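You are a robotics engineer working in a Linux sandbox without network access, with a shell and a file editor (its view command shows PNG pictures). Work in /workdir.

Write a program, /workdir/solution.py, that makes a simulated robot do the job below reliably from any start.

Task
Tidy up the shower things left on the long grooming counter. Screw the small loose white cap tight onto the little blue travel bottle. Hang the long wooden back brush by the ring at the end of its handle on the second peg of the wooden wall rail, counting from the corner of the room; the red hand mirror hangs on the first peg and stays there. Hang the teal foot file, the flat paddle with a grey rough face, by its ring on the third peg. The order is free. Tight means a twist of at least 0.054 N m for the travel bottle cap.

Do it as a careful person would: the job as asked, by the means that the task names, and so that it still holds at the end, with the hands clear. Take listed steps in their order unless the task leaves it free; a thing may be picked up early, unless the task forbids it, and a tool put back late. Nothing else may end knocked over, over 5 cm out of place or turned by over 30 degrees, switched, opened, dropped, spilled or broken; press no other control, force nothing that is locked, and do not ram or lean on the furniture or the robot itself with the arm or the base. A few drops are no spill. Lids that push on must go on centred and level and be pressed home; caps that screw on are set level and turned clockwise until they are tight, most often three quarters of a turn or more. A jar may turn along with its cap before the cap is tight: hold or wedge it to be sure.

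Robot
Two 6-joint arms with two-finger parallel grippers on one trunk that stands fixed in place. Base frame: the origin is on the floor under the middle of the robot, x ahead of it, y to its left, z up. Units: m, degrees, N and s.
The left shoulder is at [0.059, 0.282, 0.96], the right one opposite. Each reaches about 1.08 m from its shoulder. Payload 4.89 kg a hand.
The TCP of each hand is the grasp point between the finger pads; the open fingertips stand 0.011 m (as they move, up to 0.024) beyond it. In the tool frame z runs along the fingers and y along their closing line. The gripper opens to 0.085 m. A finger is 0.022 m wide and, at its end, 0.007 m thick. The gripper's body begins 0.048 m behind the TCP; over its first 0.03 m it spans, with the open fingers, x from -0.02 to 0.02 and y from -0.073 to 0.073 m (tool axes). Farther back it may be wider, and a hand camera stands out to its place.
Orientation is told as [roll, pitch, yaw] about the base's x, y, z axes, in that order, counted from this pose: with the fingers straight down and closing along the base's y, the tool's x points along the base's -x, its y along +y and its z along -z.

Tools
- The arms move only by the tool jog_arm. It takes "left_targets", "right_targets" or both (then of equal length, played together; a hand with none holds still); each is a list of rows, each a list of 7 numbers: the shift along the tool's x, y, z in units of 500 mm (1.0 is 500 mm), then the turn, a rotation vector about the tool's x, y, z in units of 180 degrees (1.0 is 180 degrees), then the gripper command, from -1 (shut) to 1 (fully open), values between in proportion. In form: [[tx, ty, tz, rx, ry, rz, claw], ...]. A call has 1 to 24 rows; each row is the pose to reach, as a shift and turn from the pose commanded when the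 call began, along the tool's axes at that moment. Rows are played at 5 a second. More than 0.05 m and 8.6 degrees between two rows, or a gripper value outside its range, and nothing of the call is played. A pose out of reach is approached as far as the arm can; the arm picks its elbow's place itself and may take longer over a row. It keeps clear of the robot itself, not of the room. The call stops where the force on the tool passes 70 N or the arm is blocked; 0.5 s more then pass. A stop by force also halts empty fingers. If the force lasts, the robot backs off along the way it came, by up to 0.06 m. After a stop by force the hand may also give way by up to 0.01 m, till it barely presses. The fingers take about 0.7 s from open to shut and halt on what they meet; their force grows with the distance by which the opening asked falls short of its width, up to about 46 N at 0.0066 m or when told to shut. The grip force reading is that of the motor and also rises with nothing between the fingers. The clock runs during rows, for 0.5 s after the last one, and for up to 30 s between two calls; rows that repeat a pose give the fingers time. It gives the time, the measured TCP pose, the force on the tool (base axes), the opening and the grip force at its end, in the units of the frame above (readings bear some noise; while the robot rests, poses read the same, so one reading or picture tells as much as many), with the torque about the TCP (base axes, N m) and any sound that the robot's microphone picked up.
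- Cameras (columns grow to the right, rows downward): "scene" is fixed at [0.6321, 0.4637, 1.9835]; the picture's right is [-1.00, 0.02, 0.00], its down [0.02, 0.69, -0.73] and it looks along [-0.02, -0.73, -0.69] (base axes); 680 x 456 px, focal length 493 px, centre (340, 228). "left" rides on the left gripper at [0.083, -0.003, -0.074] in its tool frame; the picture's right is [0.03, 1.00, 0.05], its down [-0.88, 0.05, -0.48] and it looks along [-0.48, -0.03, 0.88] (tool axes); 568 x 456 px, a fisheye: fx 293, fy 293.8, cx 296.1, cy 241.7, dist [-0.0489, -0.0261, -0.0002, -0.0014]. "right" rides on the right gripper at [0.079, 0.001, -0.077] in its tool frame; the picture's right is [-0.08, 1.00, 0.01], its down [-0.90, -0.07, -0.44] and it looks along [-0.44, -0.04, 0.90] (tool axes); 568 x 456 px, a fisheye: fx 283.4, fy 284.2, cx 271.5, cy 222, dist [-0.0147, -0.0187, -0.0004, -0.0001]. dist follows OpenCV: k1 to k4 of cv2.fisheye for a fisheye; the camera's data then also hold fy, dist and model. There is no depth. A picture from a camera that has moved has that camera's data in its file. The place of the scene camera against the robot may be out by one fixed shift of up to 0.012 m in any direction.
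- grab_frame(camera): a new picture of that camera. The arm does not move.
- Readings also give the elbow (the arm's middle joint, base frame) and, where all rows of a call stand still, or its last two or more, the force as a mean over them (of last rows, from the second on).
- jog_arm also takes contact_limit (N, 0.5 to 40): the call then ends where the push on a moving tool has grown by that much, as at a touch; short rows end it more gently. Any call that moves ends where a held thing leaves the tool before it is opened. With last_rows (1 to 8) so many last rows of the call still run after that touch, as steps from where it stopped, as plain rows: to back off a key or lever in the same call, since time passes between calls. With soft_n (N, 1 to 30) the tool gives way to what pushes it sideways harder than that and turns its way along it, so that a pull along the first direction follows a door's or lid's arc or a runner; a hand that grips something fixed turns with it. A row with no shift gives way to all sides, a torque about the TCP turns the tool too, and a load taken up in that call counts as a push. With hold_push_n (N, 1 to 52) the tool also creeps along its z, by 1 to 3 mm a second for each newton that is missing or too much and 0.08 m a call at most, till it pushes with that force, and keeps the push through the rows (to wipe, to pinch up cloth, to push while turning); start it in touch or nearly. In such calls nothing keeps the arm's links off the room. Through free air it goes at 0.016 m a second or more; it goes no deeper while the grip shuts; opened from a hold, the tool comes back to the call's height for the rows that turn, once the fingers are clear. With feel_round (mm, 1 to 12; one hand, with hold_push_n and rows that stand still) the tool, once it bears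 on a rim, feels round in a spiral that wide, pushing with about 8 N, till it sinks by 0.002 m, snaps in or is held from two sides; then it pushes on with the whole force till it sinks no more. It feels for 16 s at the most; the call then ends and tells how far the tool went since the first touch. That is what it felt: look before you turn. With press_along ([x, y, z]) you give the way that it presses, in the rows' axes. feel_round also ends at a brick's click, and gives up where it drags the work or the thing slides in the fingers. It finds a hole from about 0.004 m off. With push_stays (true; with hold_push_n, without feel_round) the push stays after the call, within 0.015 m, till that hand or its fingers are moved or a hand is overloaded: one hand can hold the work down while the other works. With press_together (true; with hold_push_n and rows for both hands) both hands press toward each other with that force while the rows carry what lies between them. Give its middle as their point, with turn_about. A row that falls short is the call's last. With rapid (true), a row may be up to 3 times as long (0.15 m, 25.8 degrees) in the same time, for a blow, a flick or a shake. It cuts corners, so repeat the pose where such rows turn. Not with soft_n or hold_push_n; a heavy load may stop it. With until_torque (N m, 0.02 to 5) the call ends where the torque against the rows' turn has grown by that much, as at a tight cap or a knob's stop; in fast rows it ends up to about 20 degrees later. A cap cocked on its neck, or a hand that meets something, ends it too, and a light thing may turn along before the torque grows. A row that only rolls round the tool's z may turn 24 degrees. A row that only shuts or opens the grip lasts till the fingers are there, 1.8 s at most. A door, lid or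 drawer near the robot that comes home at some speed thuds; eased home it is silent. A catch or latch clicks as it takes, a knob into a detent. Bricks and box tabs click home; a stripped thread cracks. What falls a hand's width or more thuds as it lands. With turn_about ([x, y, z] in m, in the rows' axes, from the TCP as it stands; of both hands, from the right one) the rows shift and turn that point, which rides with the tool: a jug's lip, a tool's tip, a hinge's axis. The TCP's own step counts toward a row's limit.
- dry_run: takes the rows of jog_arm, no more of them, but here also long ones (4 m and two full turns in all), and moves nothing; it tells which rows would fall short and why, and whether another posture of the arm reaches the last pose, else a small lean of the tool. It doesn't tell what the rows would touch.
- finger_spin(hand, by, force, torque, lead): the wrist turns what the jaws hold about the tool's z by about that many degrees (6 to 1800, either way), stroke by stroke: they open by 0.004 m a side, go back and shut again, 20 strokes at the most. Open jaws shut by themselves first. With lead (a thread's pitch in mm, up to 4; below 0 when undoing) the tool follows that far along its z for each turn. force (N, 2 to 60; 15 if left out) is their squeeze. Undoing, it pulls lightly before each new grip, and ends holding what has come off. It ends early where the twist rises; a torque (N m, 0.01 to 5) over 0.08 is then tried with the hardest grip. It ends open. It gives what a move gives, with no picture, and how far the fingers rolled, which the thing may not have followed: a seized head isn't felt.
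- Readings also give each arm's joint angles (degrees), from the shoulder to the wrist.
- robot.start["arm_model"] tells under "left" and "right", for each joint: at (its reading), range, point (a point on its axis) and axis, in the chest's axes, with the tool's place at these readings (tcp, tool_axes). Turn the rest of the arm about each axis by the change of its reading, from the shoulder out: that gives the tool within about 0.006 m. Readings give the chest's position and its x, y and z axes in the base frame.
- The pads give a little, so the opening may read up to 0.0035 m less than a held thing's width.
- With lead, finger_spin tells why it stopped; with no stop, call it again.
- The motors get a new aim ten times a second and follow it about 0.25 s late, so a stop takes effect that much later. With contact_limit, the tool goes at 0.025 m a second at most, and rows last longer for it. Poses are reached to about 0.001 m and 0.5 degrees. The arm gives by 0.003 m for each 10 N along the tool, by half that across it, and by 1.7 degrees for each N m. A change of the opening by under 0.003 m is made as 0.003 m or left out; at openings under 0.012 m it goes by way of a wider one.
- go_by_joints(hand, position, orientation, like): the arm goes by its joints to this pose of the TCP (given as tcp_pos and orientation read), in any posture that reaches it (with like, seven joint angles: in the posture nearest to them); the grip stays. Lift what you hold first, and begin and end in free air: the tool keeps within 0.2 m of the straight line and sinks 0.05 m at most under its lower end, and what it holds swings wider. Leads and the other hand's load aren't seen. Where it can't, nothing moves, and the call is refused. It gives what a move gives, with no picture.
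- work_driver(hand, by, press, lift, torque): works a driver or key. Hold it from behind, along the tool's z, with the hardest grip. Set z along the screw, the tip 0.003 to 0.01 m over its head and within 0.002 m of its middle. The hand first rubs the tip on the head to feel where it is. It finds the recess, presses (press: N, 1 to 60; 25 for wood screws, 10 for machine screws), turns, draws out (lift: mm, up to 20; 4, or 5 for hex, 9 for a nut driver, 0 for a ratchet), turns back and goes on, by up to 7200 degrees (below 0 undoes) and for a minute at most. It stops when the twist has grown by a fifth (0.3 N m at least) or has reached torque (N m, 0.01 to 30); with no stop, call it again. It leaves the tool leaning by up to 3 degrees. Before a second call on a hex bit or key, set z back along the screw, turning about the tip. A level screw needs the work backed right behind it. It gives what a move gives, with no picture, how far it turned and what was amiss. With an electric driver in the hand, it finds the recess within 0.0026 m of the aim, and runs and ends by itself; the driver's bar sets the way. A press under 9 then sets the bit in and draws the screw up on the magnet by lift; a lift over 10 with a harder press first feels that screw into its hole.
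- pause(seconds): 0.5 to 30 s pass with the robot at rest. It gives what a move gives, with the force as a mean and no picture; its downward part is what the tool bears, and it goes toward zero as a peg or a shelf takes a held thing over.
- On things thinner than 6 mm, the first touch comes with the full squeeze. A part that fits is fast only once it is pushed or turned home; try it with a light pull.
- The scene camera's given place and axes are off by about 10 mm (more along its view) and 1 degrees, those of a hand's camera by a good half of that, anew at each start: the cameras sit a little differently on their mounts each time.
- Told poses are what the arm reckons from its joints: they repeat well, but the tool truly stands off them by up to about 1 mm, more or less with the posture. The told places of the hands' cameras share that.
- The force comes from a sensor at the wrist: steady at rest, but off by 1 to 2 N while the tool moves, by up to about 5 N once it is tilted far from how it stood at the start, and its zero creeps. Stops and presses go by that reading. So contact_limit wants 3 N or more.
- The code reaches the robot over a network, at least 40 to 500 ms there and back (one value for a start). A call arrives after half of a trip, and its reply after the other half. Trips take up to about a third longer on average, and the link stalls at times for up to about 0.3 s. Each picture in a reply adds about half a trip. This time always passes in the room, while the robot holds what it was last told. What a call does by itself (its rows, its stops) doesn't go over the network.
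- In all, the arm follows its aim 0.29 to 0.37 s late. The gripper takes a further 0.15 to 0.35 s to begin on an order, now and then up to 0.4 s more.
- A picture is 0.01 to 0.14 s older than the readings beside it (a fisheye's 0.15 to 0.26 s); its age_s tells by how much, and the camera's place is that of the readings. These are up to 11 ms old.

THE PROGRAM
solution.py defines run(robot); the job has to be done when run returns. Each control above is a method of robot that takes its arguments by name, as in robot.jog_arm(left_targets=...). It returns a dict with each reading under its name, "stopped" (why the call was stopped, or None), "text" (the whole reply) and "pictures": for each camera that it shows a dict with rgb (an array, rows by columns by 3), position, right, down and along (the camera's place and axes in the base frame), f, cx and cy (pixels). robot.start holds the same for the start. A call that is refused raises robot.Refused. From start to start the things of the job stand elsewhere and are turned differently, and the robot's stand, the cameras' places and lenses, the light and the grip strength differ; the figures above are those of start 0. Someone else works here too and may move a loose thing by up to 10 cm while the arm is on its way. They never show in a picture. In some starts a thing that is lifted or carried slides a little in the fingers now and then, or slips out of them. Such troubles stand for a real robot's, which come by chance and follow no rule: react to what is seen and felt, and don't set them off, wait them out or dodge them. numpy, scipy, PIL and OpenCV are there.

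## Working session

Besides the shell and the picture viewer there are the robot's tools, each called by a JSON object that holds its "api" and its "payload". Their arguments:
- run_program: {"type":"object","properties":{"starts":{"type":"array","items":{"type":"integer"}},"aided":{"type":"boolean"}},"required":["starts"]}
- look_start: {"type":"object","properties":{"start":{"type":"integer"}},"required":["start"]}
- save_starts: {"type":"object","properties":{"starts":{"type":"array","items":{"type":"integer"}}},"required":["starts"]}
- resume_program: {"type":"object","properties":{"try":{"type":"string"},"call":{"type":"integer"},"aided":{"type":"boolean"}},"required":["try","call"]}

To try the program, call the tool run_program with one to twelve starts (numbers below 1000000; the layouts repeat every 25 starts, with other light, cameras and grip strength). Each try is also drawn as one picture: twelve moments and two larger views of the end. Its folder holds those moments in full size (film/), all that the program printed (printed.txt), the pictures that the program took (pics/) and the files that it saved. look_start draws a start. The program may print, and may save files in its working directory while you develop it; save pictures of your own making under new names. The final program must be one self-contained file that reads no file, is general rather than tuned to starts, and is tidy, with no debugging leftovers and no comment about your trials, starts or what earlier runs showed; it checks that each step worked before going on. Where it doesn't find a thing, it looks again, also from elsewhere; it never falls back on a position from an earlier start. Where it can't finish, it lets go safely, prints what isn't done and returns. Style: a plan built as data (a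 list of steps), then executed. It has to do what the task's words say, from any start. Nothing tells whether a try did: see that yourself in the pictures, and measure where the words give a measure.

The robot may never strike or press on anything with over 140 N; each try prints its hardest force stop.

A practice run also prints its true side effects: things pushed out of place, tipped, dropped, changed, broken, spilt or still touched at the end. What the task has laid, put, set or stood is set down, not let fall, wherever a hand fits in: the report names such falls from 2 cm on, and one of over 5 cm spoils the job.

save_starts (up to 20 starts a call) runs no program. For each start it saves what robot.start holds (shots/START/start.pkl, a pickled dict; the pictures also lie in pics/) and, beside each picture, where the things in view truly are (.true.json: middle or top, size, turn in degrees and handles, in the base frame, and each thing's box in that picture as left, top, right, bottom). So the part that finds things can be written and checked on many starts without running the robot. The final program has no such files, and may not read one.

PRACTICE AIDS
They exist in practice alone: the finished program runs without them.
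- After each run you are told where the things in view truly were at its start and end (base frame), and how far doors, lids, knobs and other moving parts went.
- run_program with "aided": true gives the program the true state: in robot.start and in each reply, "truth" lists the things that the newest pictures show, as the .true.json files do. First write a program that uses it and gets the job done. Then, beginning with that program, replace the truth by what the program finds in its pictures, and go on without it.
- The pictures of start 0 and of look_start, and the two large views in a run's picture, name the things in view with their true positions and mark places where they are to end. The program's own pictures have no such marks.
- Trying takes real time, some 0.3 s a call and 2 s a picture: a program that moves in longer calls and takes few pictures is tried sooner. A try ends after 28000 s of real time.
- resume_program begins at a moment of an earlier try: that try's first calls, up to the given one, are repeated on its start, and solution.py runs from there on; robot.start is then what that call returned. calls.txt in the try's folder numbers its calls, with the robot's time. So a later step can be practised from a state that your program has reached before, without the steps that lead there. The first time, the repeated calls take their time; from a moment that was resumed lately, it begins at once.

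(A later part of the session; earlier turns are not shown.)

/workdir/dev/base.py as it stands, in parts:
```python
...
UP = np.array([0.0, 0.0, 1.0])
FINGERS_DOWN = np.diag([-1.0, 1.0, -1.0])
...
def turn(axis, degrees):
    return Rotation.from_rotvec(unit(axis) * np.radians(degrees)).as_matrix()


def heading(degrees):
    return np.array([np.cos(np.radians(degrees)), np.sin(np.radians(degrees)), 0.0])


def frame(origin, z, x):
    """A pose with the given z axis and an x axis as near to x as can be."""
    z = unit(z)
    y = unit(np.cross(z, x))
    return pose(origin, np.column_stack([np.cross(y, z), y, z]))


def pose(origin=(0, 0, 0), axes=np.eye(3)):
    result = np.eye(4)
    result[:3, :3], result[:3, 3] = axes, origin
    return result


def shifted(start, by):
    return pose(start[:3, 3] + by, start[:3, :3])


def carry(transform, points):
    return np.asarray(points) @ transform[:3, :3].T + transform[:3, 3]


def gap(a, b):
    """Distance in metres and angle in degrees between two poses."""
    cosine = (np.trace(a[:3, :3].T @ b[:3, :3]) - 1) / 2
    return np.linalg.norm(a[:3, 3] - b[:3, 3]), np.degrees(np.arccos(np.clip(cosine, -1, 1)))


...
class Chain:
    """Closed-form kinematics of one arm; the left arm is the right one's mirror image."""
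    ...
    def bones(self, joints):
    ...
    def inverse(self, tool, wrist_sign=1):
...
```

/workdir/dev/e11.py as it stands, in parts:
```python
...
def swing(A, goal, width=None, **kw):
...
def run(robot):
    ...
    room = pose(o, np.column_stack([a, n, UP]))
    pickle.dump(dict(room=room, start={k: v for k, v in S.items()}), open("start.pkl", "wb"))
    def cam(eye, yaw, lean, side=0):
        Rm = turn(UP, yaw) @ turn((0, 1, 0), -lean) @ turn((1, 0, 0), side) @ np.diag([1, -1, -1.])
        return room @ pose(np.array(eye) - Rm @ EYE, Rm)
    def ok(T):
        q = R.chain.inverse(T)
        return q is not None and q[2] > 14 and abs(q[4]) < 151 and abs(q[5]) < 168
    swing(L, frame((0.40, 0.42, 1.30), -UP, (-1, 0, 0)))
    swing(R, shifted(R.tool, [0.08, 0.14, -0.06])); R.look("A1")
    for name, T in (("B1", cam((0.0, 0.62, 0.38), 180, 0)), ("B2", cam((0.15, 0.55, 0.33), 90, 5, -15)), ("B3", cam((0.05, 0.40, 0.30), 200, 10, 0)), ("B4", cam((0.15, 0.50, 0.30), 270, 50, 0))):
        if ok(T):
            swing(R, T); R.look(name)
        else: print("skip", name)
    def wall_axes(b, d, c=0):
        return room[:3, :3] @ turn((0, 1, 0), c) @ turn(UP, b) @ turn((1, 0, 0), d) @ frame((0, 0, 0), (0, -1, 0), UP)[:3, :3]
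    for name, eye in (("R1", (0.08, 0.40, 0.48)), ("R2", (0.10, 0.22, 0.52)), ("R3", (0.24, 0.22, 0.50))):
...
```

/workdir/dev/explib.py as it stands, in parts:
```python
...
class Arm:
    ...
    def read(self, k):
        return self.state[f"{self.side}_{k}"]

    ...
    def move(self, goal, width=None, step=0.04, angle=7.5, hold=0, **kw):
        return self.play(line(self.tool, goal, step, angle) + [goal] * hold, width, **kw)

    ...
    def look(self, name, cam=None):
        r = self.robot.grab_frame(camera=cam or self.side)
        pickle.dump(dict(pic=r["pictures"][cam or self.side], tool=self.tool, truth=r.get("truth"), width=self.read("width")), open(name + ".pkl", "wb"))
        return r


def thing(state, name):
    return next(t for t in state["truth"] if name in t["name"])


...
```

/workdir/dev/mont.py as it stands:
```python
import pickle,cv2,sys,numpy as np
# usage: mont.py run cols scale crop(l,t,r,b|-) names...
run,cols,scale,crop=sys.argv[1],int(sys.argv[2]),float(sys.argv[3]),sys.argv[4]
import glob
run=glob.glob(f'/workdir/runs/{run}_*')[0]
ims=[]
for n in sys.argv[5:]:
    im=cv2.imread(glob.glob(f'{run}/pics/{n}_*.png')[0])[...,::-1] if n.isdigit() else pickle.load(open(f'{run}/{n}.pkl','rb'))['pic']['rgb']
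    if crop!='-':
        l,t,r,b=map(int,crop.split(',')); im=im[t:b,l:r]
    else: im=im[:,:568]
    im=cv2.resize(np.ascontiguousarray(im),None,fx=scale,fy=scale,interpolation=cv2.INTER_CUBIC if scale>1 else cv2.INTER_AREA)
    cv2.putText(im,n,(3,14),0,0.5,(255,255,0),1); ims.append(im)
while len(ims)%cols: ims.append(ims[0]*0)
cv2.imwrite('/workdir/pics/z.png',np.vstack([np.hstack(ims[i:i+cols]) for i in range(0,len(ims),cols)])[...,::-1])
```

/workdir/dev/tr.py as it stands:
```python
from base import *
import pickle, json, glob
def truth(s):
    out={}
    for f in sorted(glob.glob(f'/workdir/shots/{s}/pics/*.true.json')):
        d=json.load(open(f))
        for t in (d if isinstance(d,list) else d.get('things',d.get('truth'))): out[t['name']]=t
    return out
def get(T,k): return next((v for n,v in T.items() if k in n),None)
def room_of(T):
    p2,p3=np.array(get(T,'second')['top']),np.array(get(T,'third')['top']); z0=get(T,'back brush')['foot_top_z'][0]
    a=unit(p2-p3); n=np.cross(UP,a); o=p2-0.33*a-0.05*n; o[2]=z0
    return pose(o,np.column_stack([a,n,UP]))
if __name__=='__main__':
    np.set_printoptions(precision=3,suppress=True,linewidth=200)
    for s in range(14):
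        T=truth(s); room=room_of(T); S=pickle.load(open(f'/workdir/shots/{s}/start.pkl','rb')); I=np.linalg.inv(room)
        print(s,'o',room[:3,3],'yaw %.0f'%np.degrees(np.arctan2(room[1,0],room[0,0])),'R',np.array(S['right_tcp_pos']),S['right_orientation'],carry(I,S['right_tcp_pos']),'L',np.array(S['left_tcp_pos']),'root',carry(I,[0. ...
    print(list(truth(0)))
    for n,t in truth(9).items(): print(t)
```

```bash
cd /workdir && ls runs/002_start0 runs/004_start0 runs/005_start0 | grep pkl | tr '\n' ' '; python3 dev/mont.py 002 3 2.5 150,100,400,380 cap1 bot1 bot2 && cp pics/z.png pics/z1.png; python3 dev/mont.py 004 3 2.5 150,100,400,380 c1 c2 c3; python3 -c "
import cv2,numpy as np
cv2.imwrite('/workdir/pics/z.png',np.vstack([cv2.imread('/workdir/pics/z1.png'),cv2.imread('/workdir/pics/z.png')]))"; cat dev/e7.py dev/e9.py dev/e10.py
```

```text
a0.pkl a1.pkl bot1.pkl bot2.pkl brush1.pkl brush2.pkl cap1.pkl file1.pkl file2.pkl l1.pkl l2.pkl peg1.pkl peg2.pkl peg3.pkl s1.pkl s2.pkl s3.pkl c1.pkl c2.pkl c3.pkl c4.pkl c5.pkl c6.pkl c7.pkl c8.pkl c9.pkl c3.pkl c6.pkl c7.pkl c8.pkl c9.pkl 

def run(robot):
    R = Arm(robot, "right")
    z0 = 0.858
    D = lambda x, y, z: frame((x, y, z), -UP, (-1, 0, 0))
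    def rep(tag):
        r = R.state
        b, c = thing(r, "shampoo bottle"), thing(r, "bottle cap")
        print(tag, R.read("tcp_pos"), R.read("orientation")[2], "F", R.read("contact_force"), "Mz", R.read("moment")[2], "| b", b["centre"][:2], b["yaw"], b["tilt"], "cap", c["centre"], "rel", (c["yaw"] - b["yaw"]) % 360, extra(R.state)[:110])
        return np.array(b["centre"]), np.array(c["centre"])
    R.look("a")
    R.state = robot.pause(seconds=0.5)
    b, c = rep("start")
    off = np.array([-0.001, 0.0])
    for d, mode in (((0, 0), "p"), ((0.001, 0), "p"), ((-0.001, 0), "p"), ((0, 0.001), "p"), ((0, -0.001), "p"), ((-0.002, 0), "p"), ((0, -0.002), "p"), ((0.002, 0), "f"), ((0, 0.003), "f")):
        xy = b[:2] + off + d
        R.move(D(*xy, z0 + 0.110), hold=1)
        R.move(D(*xy, z0 + 0.094), step=0.0007, contact_limit=3); rep(f"touch {d}")
        if mode == "p":
            R.move(R.tool @ pose(axes=turn(UP, -10)), angle=2, hold=2, hold_push_n=5); rep("  push")
        else:
            R.play([R.tool] * 3, hold_push_n=5, feel_round=4); rep("  feel")
        R.move(D(*xy, z0 + 0.112), step=0.004, hold=1); b, c = rep("  lift")
    xy = b[:2] + off
    R.move(frame((*xy, z0 + 0.112), -UP, heading(180 + 150)), hold=1)
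    b, c = rep("turned")
    R.move(shifted(R.tool, [*(b - c)[:2], 0]), hold=1)
    R.move(shifted(R.tool, -0.018 * UP), step=0.0007, contact_limit=3); rep("touch")
    for k in range(2):
        R.move(R.tool @ pose(axes=turn(UP, 125)), angle=6, hold_push_n=12); rep("run")
    R.grip(0.03); R.move(R.tool @ pose(axes=turn(UP, -150)), hold=1); R.grip(0.0); rep("regrip")
    for push in (18, 18, 24, 30):
        R.play([R.tool] * 6, hold_push_n=push)
        R.move(R.tool @ pose(axes=turn(UP, 40)), angle=2, hold_push_n=push, until_torque=0.08); rep(f"tighten {push}")
        if R.state["stopped"]: print(extra(R.state)); break
    for push in (6, 10, 14, 18, 22, 26, 30):
        R.play([R.tool] * 6, hold_push_n=push)
        R.move(R.tool @ pose(axes=turn(UP, -12)), angle=2, hold_push_n=push); rep(f"undo {push}")


def run(robot):
    R = Arm(robot, "right"); L = Arm(robot, "left")
    z0 = 0.858
    D = lambda x, y, z: frame((x, y, z), -UP, (-1, 0, 0))
    def rep(tag):
        r = R.state
        b, c = thing(r, "shampoo bottle"), thing(r, "bottle cap")
        print(tag, R.read("tcp_pos"), "F", R.read("contact_force"), "Mz", R.read("moment")[2], "| b", b["centre"][:2], b["yaw"], b["tilt"], "cap", c["centre"], "rel", (c["yaw"] - b["yaw"]) % 360, extra(R.state)[:70])
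        return np.array(b["centre"]), np.array(c["centre"])
    R.look("a")
    for x in (0.8632, 0.8622, 0.8615, 0.8610, 0.8605):
        R.move(D(x, -0.0818, z0 + 0.109), hold=1)
        R.play([R.tool] * 8, hold_push_n=4); b, c = rep("push")
        if c[2] < 0.942: break
        R.move(R.tool @ pose(axes=turn(UP, -10)), angle=2, hold=2, hold_push_n=6); b, c = rep("  wiggle")
        if c[2] < 0.942: break
        R.look(f"rim{int(x*1e4)}")
    b = b[:2]
    az = np.degrees(np.arctan2(b[1] - 0.42, b[0] - 0.06))
    R.move(frame(R.tool[:3, 3], -UP, heading(az + 90 + 15)), hold_push_n=8); rep("run")
    R.grip(0.03)
    def ltool(tau, up, h, back):
        z = heading(az) * np.cos(np.radians(tau)) - UP * np.sin(np.radians(tau))
        return frame(np.array([*b, z0 + h]) - z * (0.01 + back), z, UP * up)
    R.move(frame(R.tool[:3, 3], -UP, heading(az + 195))); R.move(frame(R.tool[:3, 3], -UP, heading(az + 15 - 30))); R.move(frame(R.tool[:3, 3], -UP, heading(az + 15)));  print(R.joints)
    R.grip(0.0); rep("regrip")
    L.move(ltool(45, -1, 0.10, 0.12), 0.05); print(L.joints, extra(L.state))
    for tau in (45, 40, 35):
        for h in (0.03, 0.04):
            print(tau, h, dry(L, [ltool(tau, -1, h, k) for k in np.arange(0.1, -0.016, -0.005)])["text"][:200])
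    goj(L, np.array([15, 10, 70, 40, 20, 0.]))
    goj(L, np.array([15, 10, 70, 10, -20, 0.]))
    q = L.chain.inverse(ltool(15, 1, 0.12, 0.12), -1); print(q)
    goj(L, q)
    for tau in (10, 15, 20, 25):
        for h in (0.035, 0.045):
            print(tau, h, dry(L, [ltool(tau, 1, h, k) for k in np.arange(0.1, -0.016, -0.005)])["text"][:200])
    L.look("l1"); L.look("s1", "scene")


def run(robot):
    R = Arm(robot, "right"); L = Arm(robot, "left"); L.claw = 0.05 / 0.0425 - 1
    z0 = 0.858
    b = np.array([0.861, -0.082])
    az = np.degrees(np.arctan2(b[1] - 0.42, b[0] - 0.06))
    R.grip(0.03)
    R.move(frame((*b, 1.05), -UP, heading(az + 15)))
    R.move(frame((*b, 1.05), -UP, heading(az + 90)), 0.02, hold=1)
    T = frame((0, 0, 0), heading(az) * np.cos(0.3) + UP * np.sin(0.3), UP)
    L.move(shifted(T, np.array([*b, 1.14]) - heading(az) * 0.24 - T[:3, :3] @ [0.08, 0, -0.075]), hold=1)
    R.look("side", "left")
    R.move(frame((*b, 1.05), -UP, heading(az + 180)), 0.02, hold=1); R.look("front", "left")
    R.move(frame((*b, 1.05), -UP, heading(az + 90)))
    R.move(frame((*b, 1.05), -UP, heading(az)), 0.02, hold=1); R.look("back", "left")
```

View /workdir/pics/z.png

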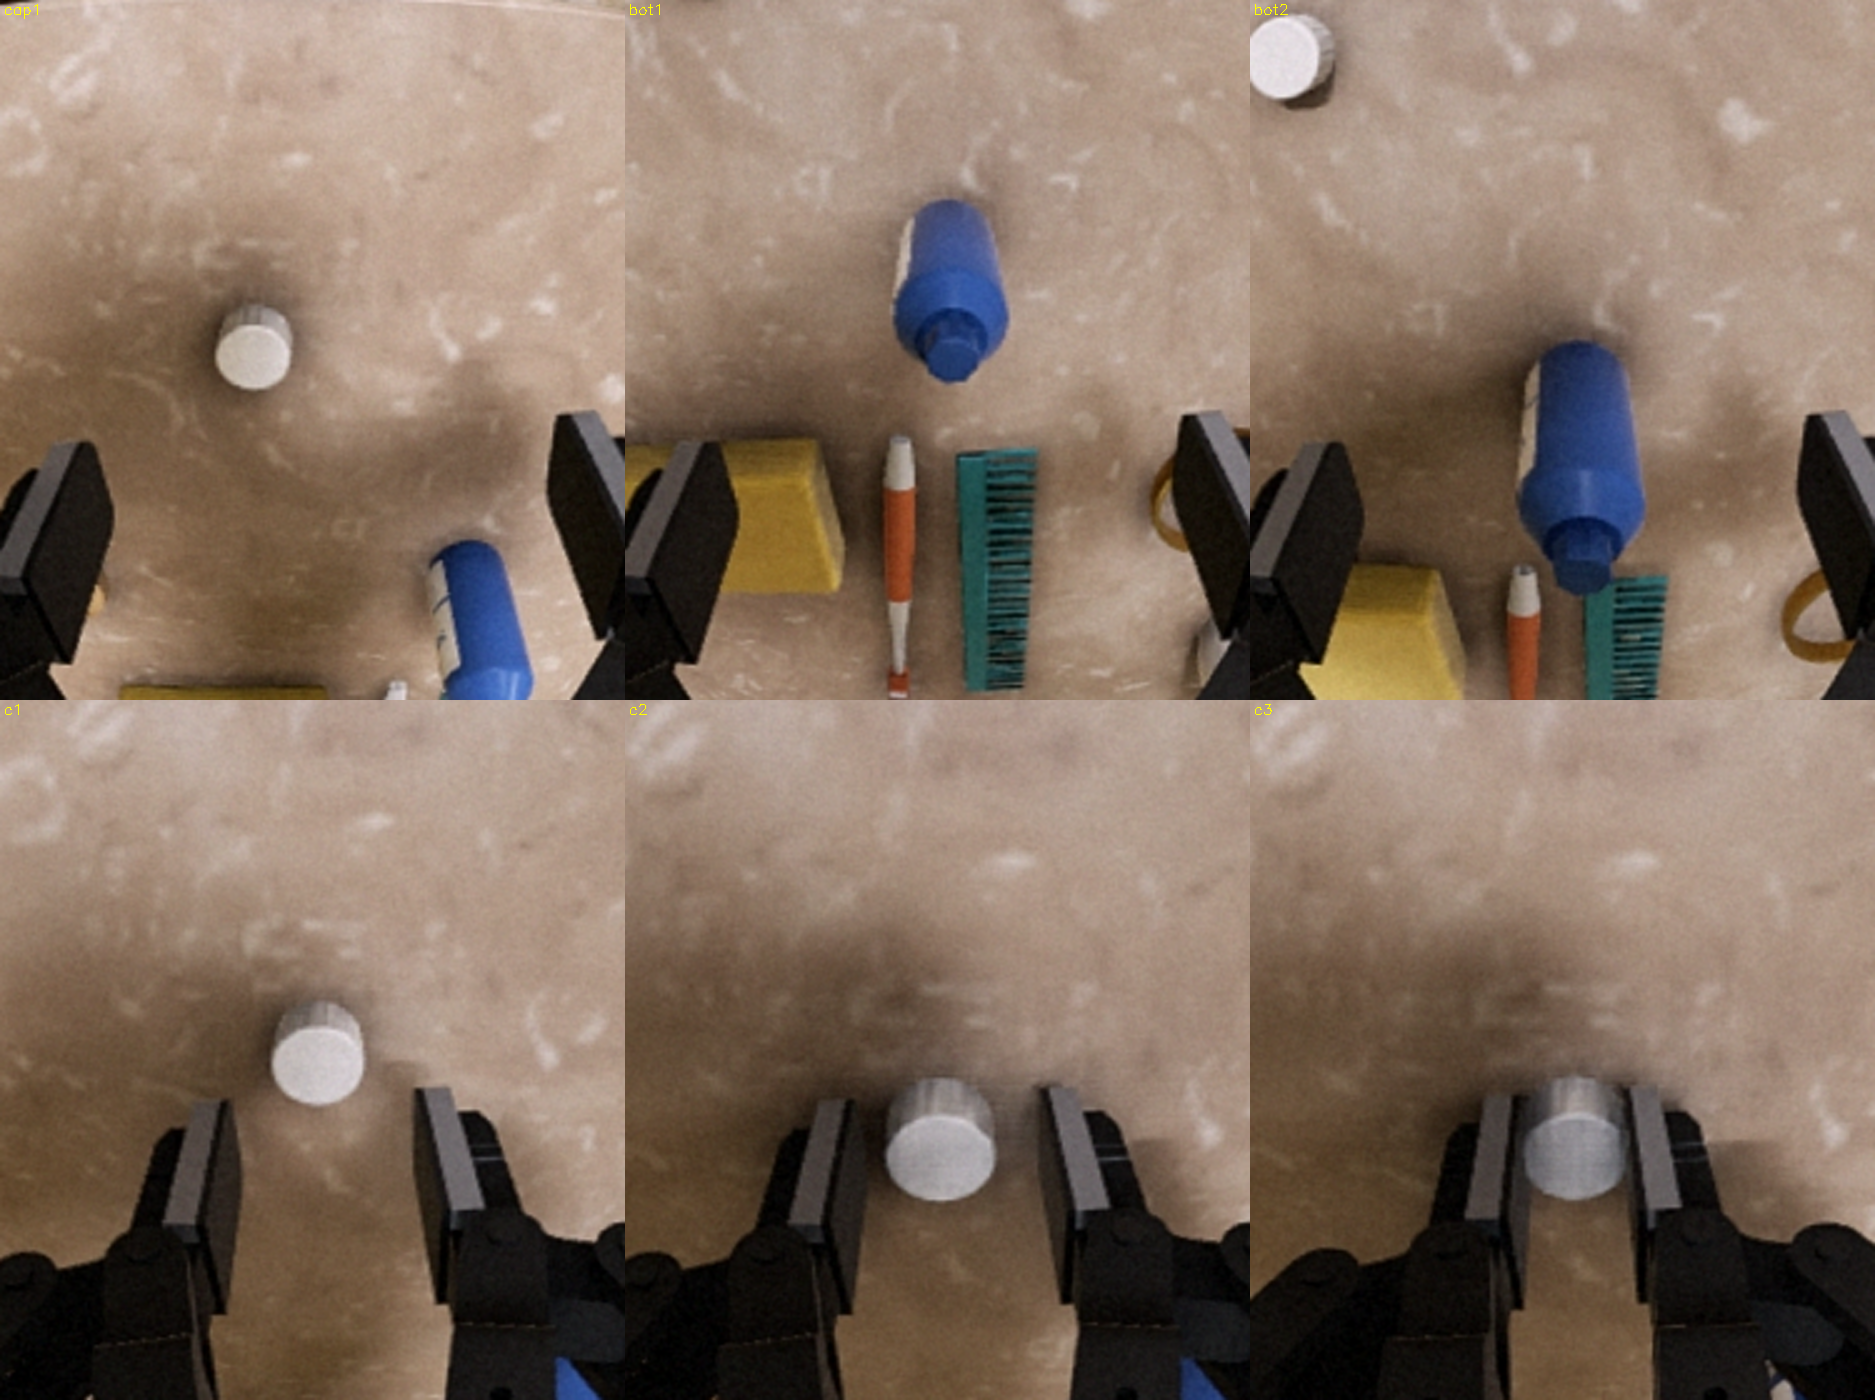

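```bash
cd /workdir/dev
cat > t5.py <<'E'
from tr import *
import itertools
np.set_printoptions(precision=0,suppress=True,linewidth=220)
EYE = np.array([0.08, 0.0, -0.077])
for s in range(14):
    T=truth(s); room=room_of(T); S=pickle.load(open(f'/workdir/shots/{s}/start.pkl','rb')); ch=Chain(S,'right')
    def cam(eye, yaw, lean, side=0):
        Rm = turn(UP, yaw) @ turn((0, 1, 0), -lean) @ turn((1, 0, 0), side) @ np.diag([1, -1, -1.])
        return room @ pose(np.array(eye) - Rm @ EYE, Rm)
    out=[]
    for T in (cam((0.03, 0.70, 0.33), 180, 0, 20), cam((0.14, 0.58, 0.30), 90, 0, -15), cam((0.03, 0.28, 0.30), 180, 0, -20), cam((0.12, 0.32, 0.30), 270, 15, 15)):
        q=ch.inverse(T); out.append(q)
    print(s,*out, (np.linalg.inv(room)@cam((0.03, 0.70, 0.33), 180, 0, 20))[:3,2]*100)
    def wall_axes(b, d, c=0):
        return room[:3, :3] @ turn((0, 1, 0), c) @ turn(UP, b) @ turn((1, 0, 0), d) @ frame((0, 0, 0), (0, -1, 0), UP)[:3, :3]
    out=[]
    for eye,b,d in (((0.03,0.36,0.46),45,10),((0.12,0.21,0.54),50,15),((0.27,0.22,0.46),40,5)):
        Rm = wall_axes(b, d); T = pose(carry(room, eye) - Rm @ EYE, Rm); out.append(ch.inverse(T))
    print('   ',*out)
print(ch.hand,ch.link,ch.offset,ch.upper,ch.fore)
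E
python3 t5.py
```

```text
0 None [  6.  33.  61. 108.  93.  99.] [-17.  27.  65.  88.  71. -14.] [  1.  28.  73. 114. 106. -89.] [ -0. -34. -94.]
    [   8.   21.   96.  190.  145. -165.] [ -10.   20.   83.  175.  123. -170.] [  -6.   54.   44.  181.  138. -175.]
1 None [ 16.  32.  60. 107.  94. 107.] [-7. 21. 73. 92. 70. -6.] [ 12.  26.  73. 111. 108. -81.] [ -0. -34. -94.]
    [  21.   20.   96.  182.  155. -158.] [   3.   17.   86.  173.  132. -166.] [   4.   49.   52.  183.  144. -173.]
2 [ -2.   6.  85.  79. 106.  39.] [-33. -18. 118. 114.  92.  97.] [-78. -22. 113.  79.  74. -40.] [-43. -25. 126. 117. 103. -98.] [  0. -34. -94.]
    [ -30.  -33.  143.  183.  143. -166.] None None
3 None [ 19.  37.  53. 105.  94. 105.] [-3. 27. 66. 90. 70. -7.] [ 15.  30.  67. 110. 107. -82.] [ -0. -34. -94.]
    [  23.   24.   91.  183.  153. -160.] [   6.   21.   81.  172.  131. -167.] [   7.   55.   41.  178.  143. -173.]
4 None [ 15.  25.  73. 113.  94. 105.] [-10.  15.  82.  94.  70. -11.] [ 10.  19.  85. 116. 107. -84.] [ -0. -34. -94.]
    [  20.   15.  106.  188.  153. -160.] [  -0.   11.   96.  177.  128. -168.] [   2.   42.   66.  190.  142. -174.]
5 None [ 15.  43.  44. 101.  93. 102.] [-6. 34. 55. 86. 70. -9.] [ 11.  36.  60. 108. 107. -85.] [ -0. -34. -94.]
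    [  18.   28.   86.  184.  149. -163.] [   2.   27.   73.  171.  128. -168.] [   4.   66.   21.  169.  141. -174.]
6 None [ 12.  23.  76. 114.  94. 107.] [-14.  13.  86.  96.  70.  -9.] [  7.  18.  87. 117. 107. -81.] [ -0. -34. -94.]
    [  17.   14.  107.  186.  156. -157.] [  -4.    9.   99.  178.  130. -167.] [  -2.   40.   71.  192.  143. -173.]
7 [ 31.  49.  24.  62. 107.  33.] [ 12.  21.  79. 115.  93. 103.] [-14.  14.  85.  94.  71. -14.] [  7.  16.  89. 119. 106. -86.] [ -0. -34. -94.]
    [  16.   12.  110.  191.  150. -162.] [  -5.    8.   99.  179.  124. -169.] [  -2.   40.   71.  193.  139. -174.]
8 None [ 24.  45.  40.  99.  94. 106.] [ 3. 32. 58. 89. 70. -4.] [ 20.  36.  58. 106. 108. -81.] [ -0. -34. -94.]
    [  28.   29.   84.  179.  154. -159.] [  11.   26.   73.  169.  133. -166.] [  12.   65.   23.  169.  145. -173.]
9 None [ 16.  23.  75. 112.  94. 107.] [-10.  12.  85.  95.  70.  -9.] [ 11.  17.  87. 116. 107. -82.] [ -0. -34. -94.]
    [  21.   13.  107.  185.  155. -157.] [   1.    8.   98.  176.  130. -167.] [   2.   39.   71.  191.  143. -173.]
10 [ 27.  43.  32.  64. 107.  35.] [  8.  17.  83. 115.  94. 104.] [-20.   9.  89.  93.  71. -14.] [  2.  12.  93. 118. 107. -85.] [ -0. -34. -94.]
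    [  12.    7.  113.  189.  152. -161.] [ -10.    3.  103.  178.  124. -169.] [  -7.   35.   78.  195.  139. -174.]
11 None [ 14.  24.  73. 111.  95. 110.] [-12.  11.  87.  96.  70.  -5.] [ 10.  17.  85. 113. 108. -77.] [ -0. -34. -94.]
    [  21.   13.  105.  177.  160. -151.] [  -0.    7.   98.  174.  135. -165.] [   0.   38.   71.  191.  147. -172.]
12 None [ 17.  44.  43. 102.  93. 101.] [ -4.  36.  53.  85.  70. -10.] [ 12.  37.  59. 109. 106. -87.] [ -0. -34. -94.]
    [  19.   29.   85.  186.  147. -164.] [   3.   29.   72.  172.  127. -169.] [   6.   71.   12.  165.  140. -174.]
13 None [  7.  33.  60. 109.  91.  94.] [-15.  32.  58.  83.  71. -19.] [  2.  29.  71. 116. 104. -95.] [ -0. -34. -94.]
    [   6.   22.   96.  193.  138. -169.] [ -10.   23.   79.  176.  117. -172.] None
0.24201704766424773 0.09996017999999997 0.13401408 0.42501570101647773 0.3919914227467095
```

```bash
cd /workdir/dev && python3 - <<'E'
src=open('e11.py').read()
head=src[:src.index("    swing(L, frame")]
body='''    def reach(T):
        for k in range(8):
            if ok(shifted(T, -a * 0.03 * k)): return shifted(T, -a * 0.03 * k)
    def wall_axes(b, d, c=0):
        return room[:3, :3] @ turn(UP, b) @ turn((1, 0, 0), d) @ frame((0, 0, 0), (0, -1, 0), UP)[:3, :3] @ turn(UP, c)
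    def wall(eye, *ang):
        Rm = wall_axes(*ang); return pose(carry(room, eye) - Rm @ EYE, Rm)
    swing(L, frame((0.40, 0.42, 1.30), -UP, (-1, 0, 0)))
    swing(R, shifted(R.tool, [0, 0.15, 0])); R.look("A1")
    seen = {}
    for name, T in (("B3", cam((0.03, 0.28, 0.30), 180, 0, -20)), ("B2", cam((0.14, 0.58, 0.30), 90, 0, -15)), ("B1", cam((0.0, 0.60, 0.32), 190, 0, 12)), ("B4", cam((0.12, 0.32, 0.30), 270, 15, 15)),
                    ("R1", wall((0.03, 0.36, 0.46), 50, 10, 20)), ("R2", wall((0.12, 0.21, 0.54), 45, 15, 20)), ("R3", wall((0.27, 0.22, 0.46), 40, 5, 20))):
        T = reach(T)
        if T is None: print("skip", name); continue
        swing(R, T, 0.085 if name[0] == "B" else 0.03); seen.update({t["name"]: t for t in R.look(name)["truth"]})
    R.look("S1", "scene")
    hub = room @ frame((0.10, 0.42, 0.18), -UP, heading(180))
    swing(R, hub, 0.04)
    seen = dict(truth=list(seen.values()))
    for key, far in (("back brush", 0.08), ("foot file", 0.06)):
        t = thing(seen, key); u = -heading(t["yaw"])
        ring = np.array(t["centre"]) + u * (t["size"][0] / 2 - 0.018); ring[2] = z0
        T = reach(frame(ring - u * (far + 0.02) + UP * 0.125, -UP, u))
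        if T is None: print("skip", key); continue
        swing(R, T); R.look(key[0] + "h")
    for key, k, h in (("shampoo bottle", "o", 0.13), ("bottle cap", "c", 0.125)):
        c = np.array(thing(seen, key)["centre"]); c[2] = z0
        az = np.degrees(np.arctan2(c[1] + 0.42, c[0] - 0.06))
        for i, yaw in enumerate((az + 90, az + 180, az + 270)):
            if k == "c" and i == 1: continue
            T = reach(frame(c + UP * h - heading(yaw) * 0.02, -UP, heading(yaw)))
            swing(R, T); R.look(f"{k}{i}")
    for i in range(4):
        print("err", np.round((R.tool - T)[:3, 3] * 1000, 1), np.round(gap(R.tool, T)[1], 2), R.state["t"]); R.move(T)
    swing(R, hub)
'''
open('e12.py','w').write(head+body)
E
cat base.py explib.py e12.py > ../solution.py
cat > t6.py <<'E'
# kinematic dry test of solution.py with a fake robot
import sys,os; sys.path.insert(0,'/workdir'); os.makedirs('/tmp/w',exist_ok=True)
from tr import *
import solution as M
os.chdir('/tmp/w')
class Fake:
    class Refused(Exception): pass
    def __init__(s,k):
        s.start=pickle.load(open(f'/workdir/shots/{k}/start.pkl','rb')); T=truth(k); s.room=room_of(T)
        T['cap']=dict(name='travel bottle cap',centre=list(carry(s.room,[0.1,0.58,0.007]))); s.start['truth']=list(T.values()); s.st=dict(s.start); s.st['text']=''; s.minn=9; s.q5=0
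    def jog_arm(s,**kw):
        for side in ('left','right'):
            if side+'_targets' in kw:
                T0=pose(s.st[side+'_tcp_pos'],Rotation.from_euler('xyz',s.st[side+'_orientation'],degrees=True).as_matrix()@FINGERS_DOWN); ch=Chain(s.start,side)
                for r in kw[side+'_targets']:
                    T=T0@pose(np.array(r[:3])*0.5,Rotation.from_rotvec(np.array(r[3:6])*np.pi).as_matrix()); q=ch.inverse(T)
                    if side=='right':
                        P=carry(np.linalg.inv(s.room),np.array([*ch.bones(q)[1:4],T[:3,3],carry(T,[0.08,0,-0.1])])); s.minn=min([s.minn,*P[P[:,0]>-0.06,1]]); s.q5=max(s.q5,q[4])
                s.st=dict(s.st); s.st[side+'_tcp_pos']=T[:3,3]; s.st[side+'_orientation']=Rotation.from_matrix(T[:3,:3]@FINGERS_DOWN.T).as_euler('xyz',degrees=True); s.st['t']+=0.2*len(kw[side+'_targets'])+0.8
        return s.st
    def grab_frame(s,camera): return s.start
M.print=lambda *a:print(*a) if a[0]!='err' else None
for k in range(14):
    F=Fake(k); M.run(F); print(k,F.st['t'],F.minn,F.q5)
E
python3 t6.py
```

```text
0 68.19999999999999 0.11506901458840924 141.3702110672311
1 66.6 0.10077731335535584 150.9229139936076
2 68.79999999999998 0.1753893686990497 141.04660724741993
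3 68.79999999999998 0.10196682158192383 148.6754012041127
4 67.6 0.10887794900162295 148.8259261516303
5 70.40000000000002 0.10537254917733319 144.98701149299453
skip R1
6 64.39999999999999 0.10558041204848745 144.69628489956963
7 76.6 0.1156158017483635 146.07884911218648
8 70.19999999999999 0.09727267078988089 149.84965687134084
skip R1
9 63.0 0.10634598030601372 144.4246759384345
10 67.0 0.11679053808822393 147.63337497642738
skip R1
11 66.6 0.09848516332032164 147.99391207508467
12 70.2 0.10774209329009676 143.19849414817907
13 69.6 0.12663420847646545 133.81916367732848
```

```bash
cd /workdir/dev && sed -i 's/wall((0.03, 0.36, 0.46), 50, 10, 20)/wall((0.0, 0.33, 0.46), 56, 10, 20)/' e12.py && cat base.py explib.py e12.py > ../solution.py && python3 t6.py | grep -c skip
```

```text
0
```

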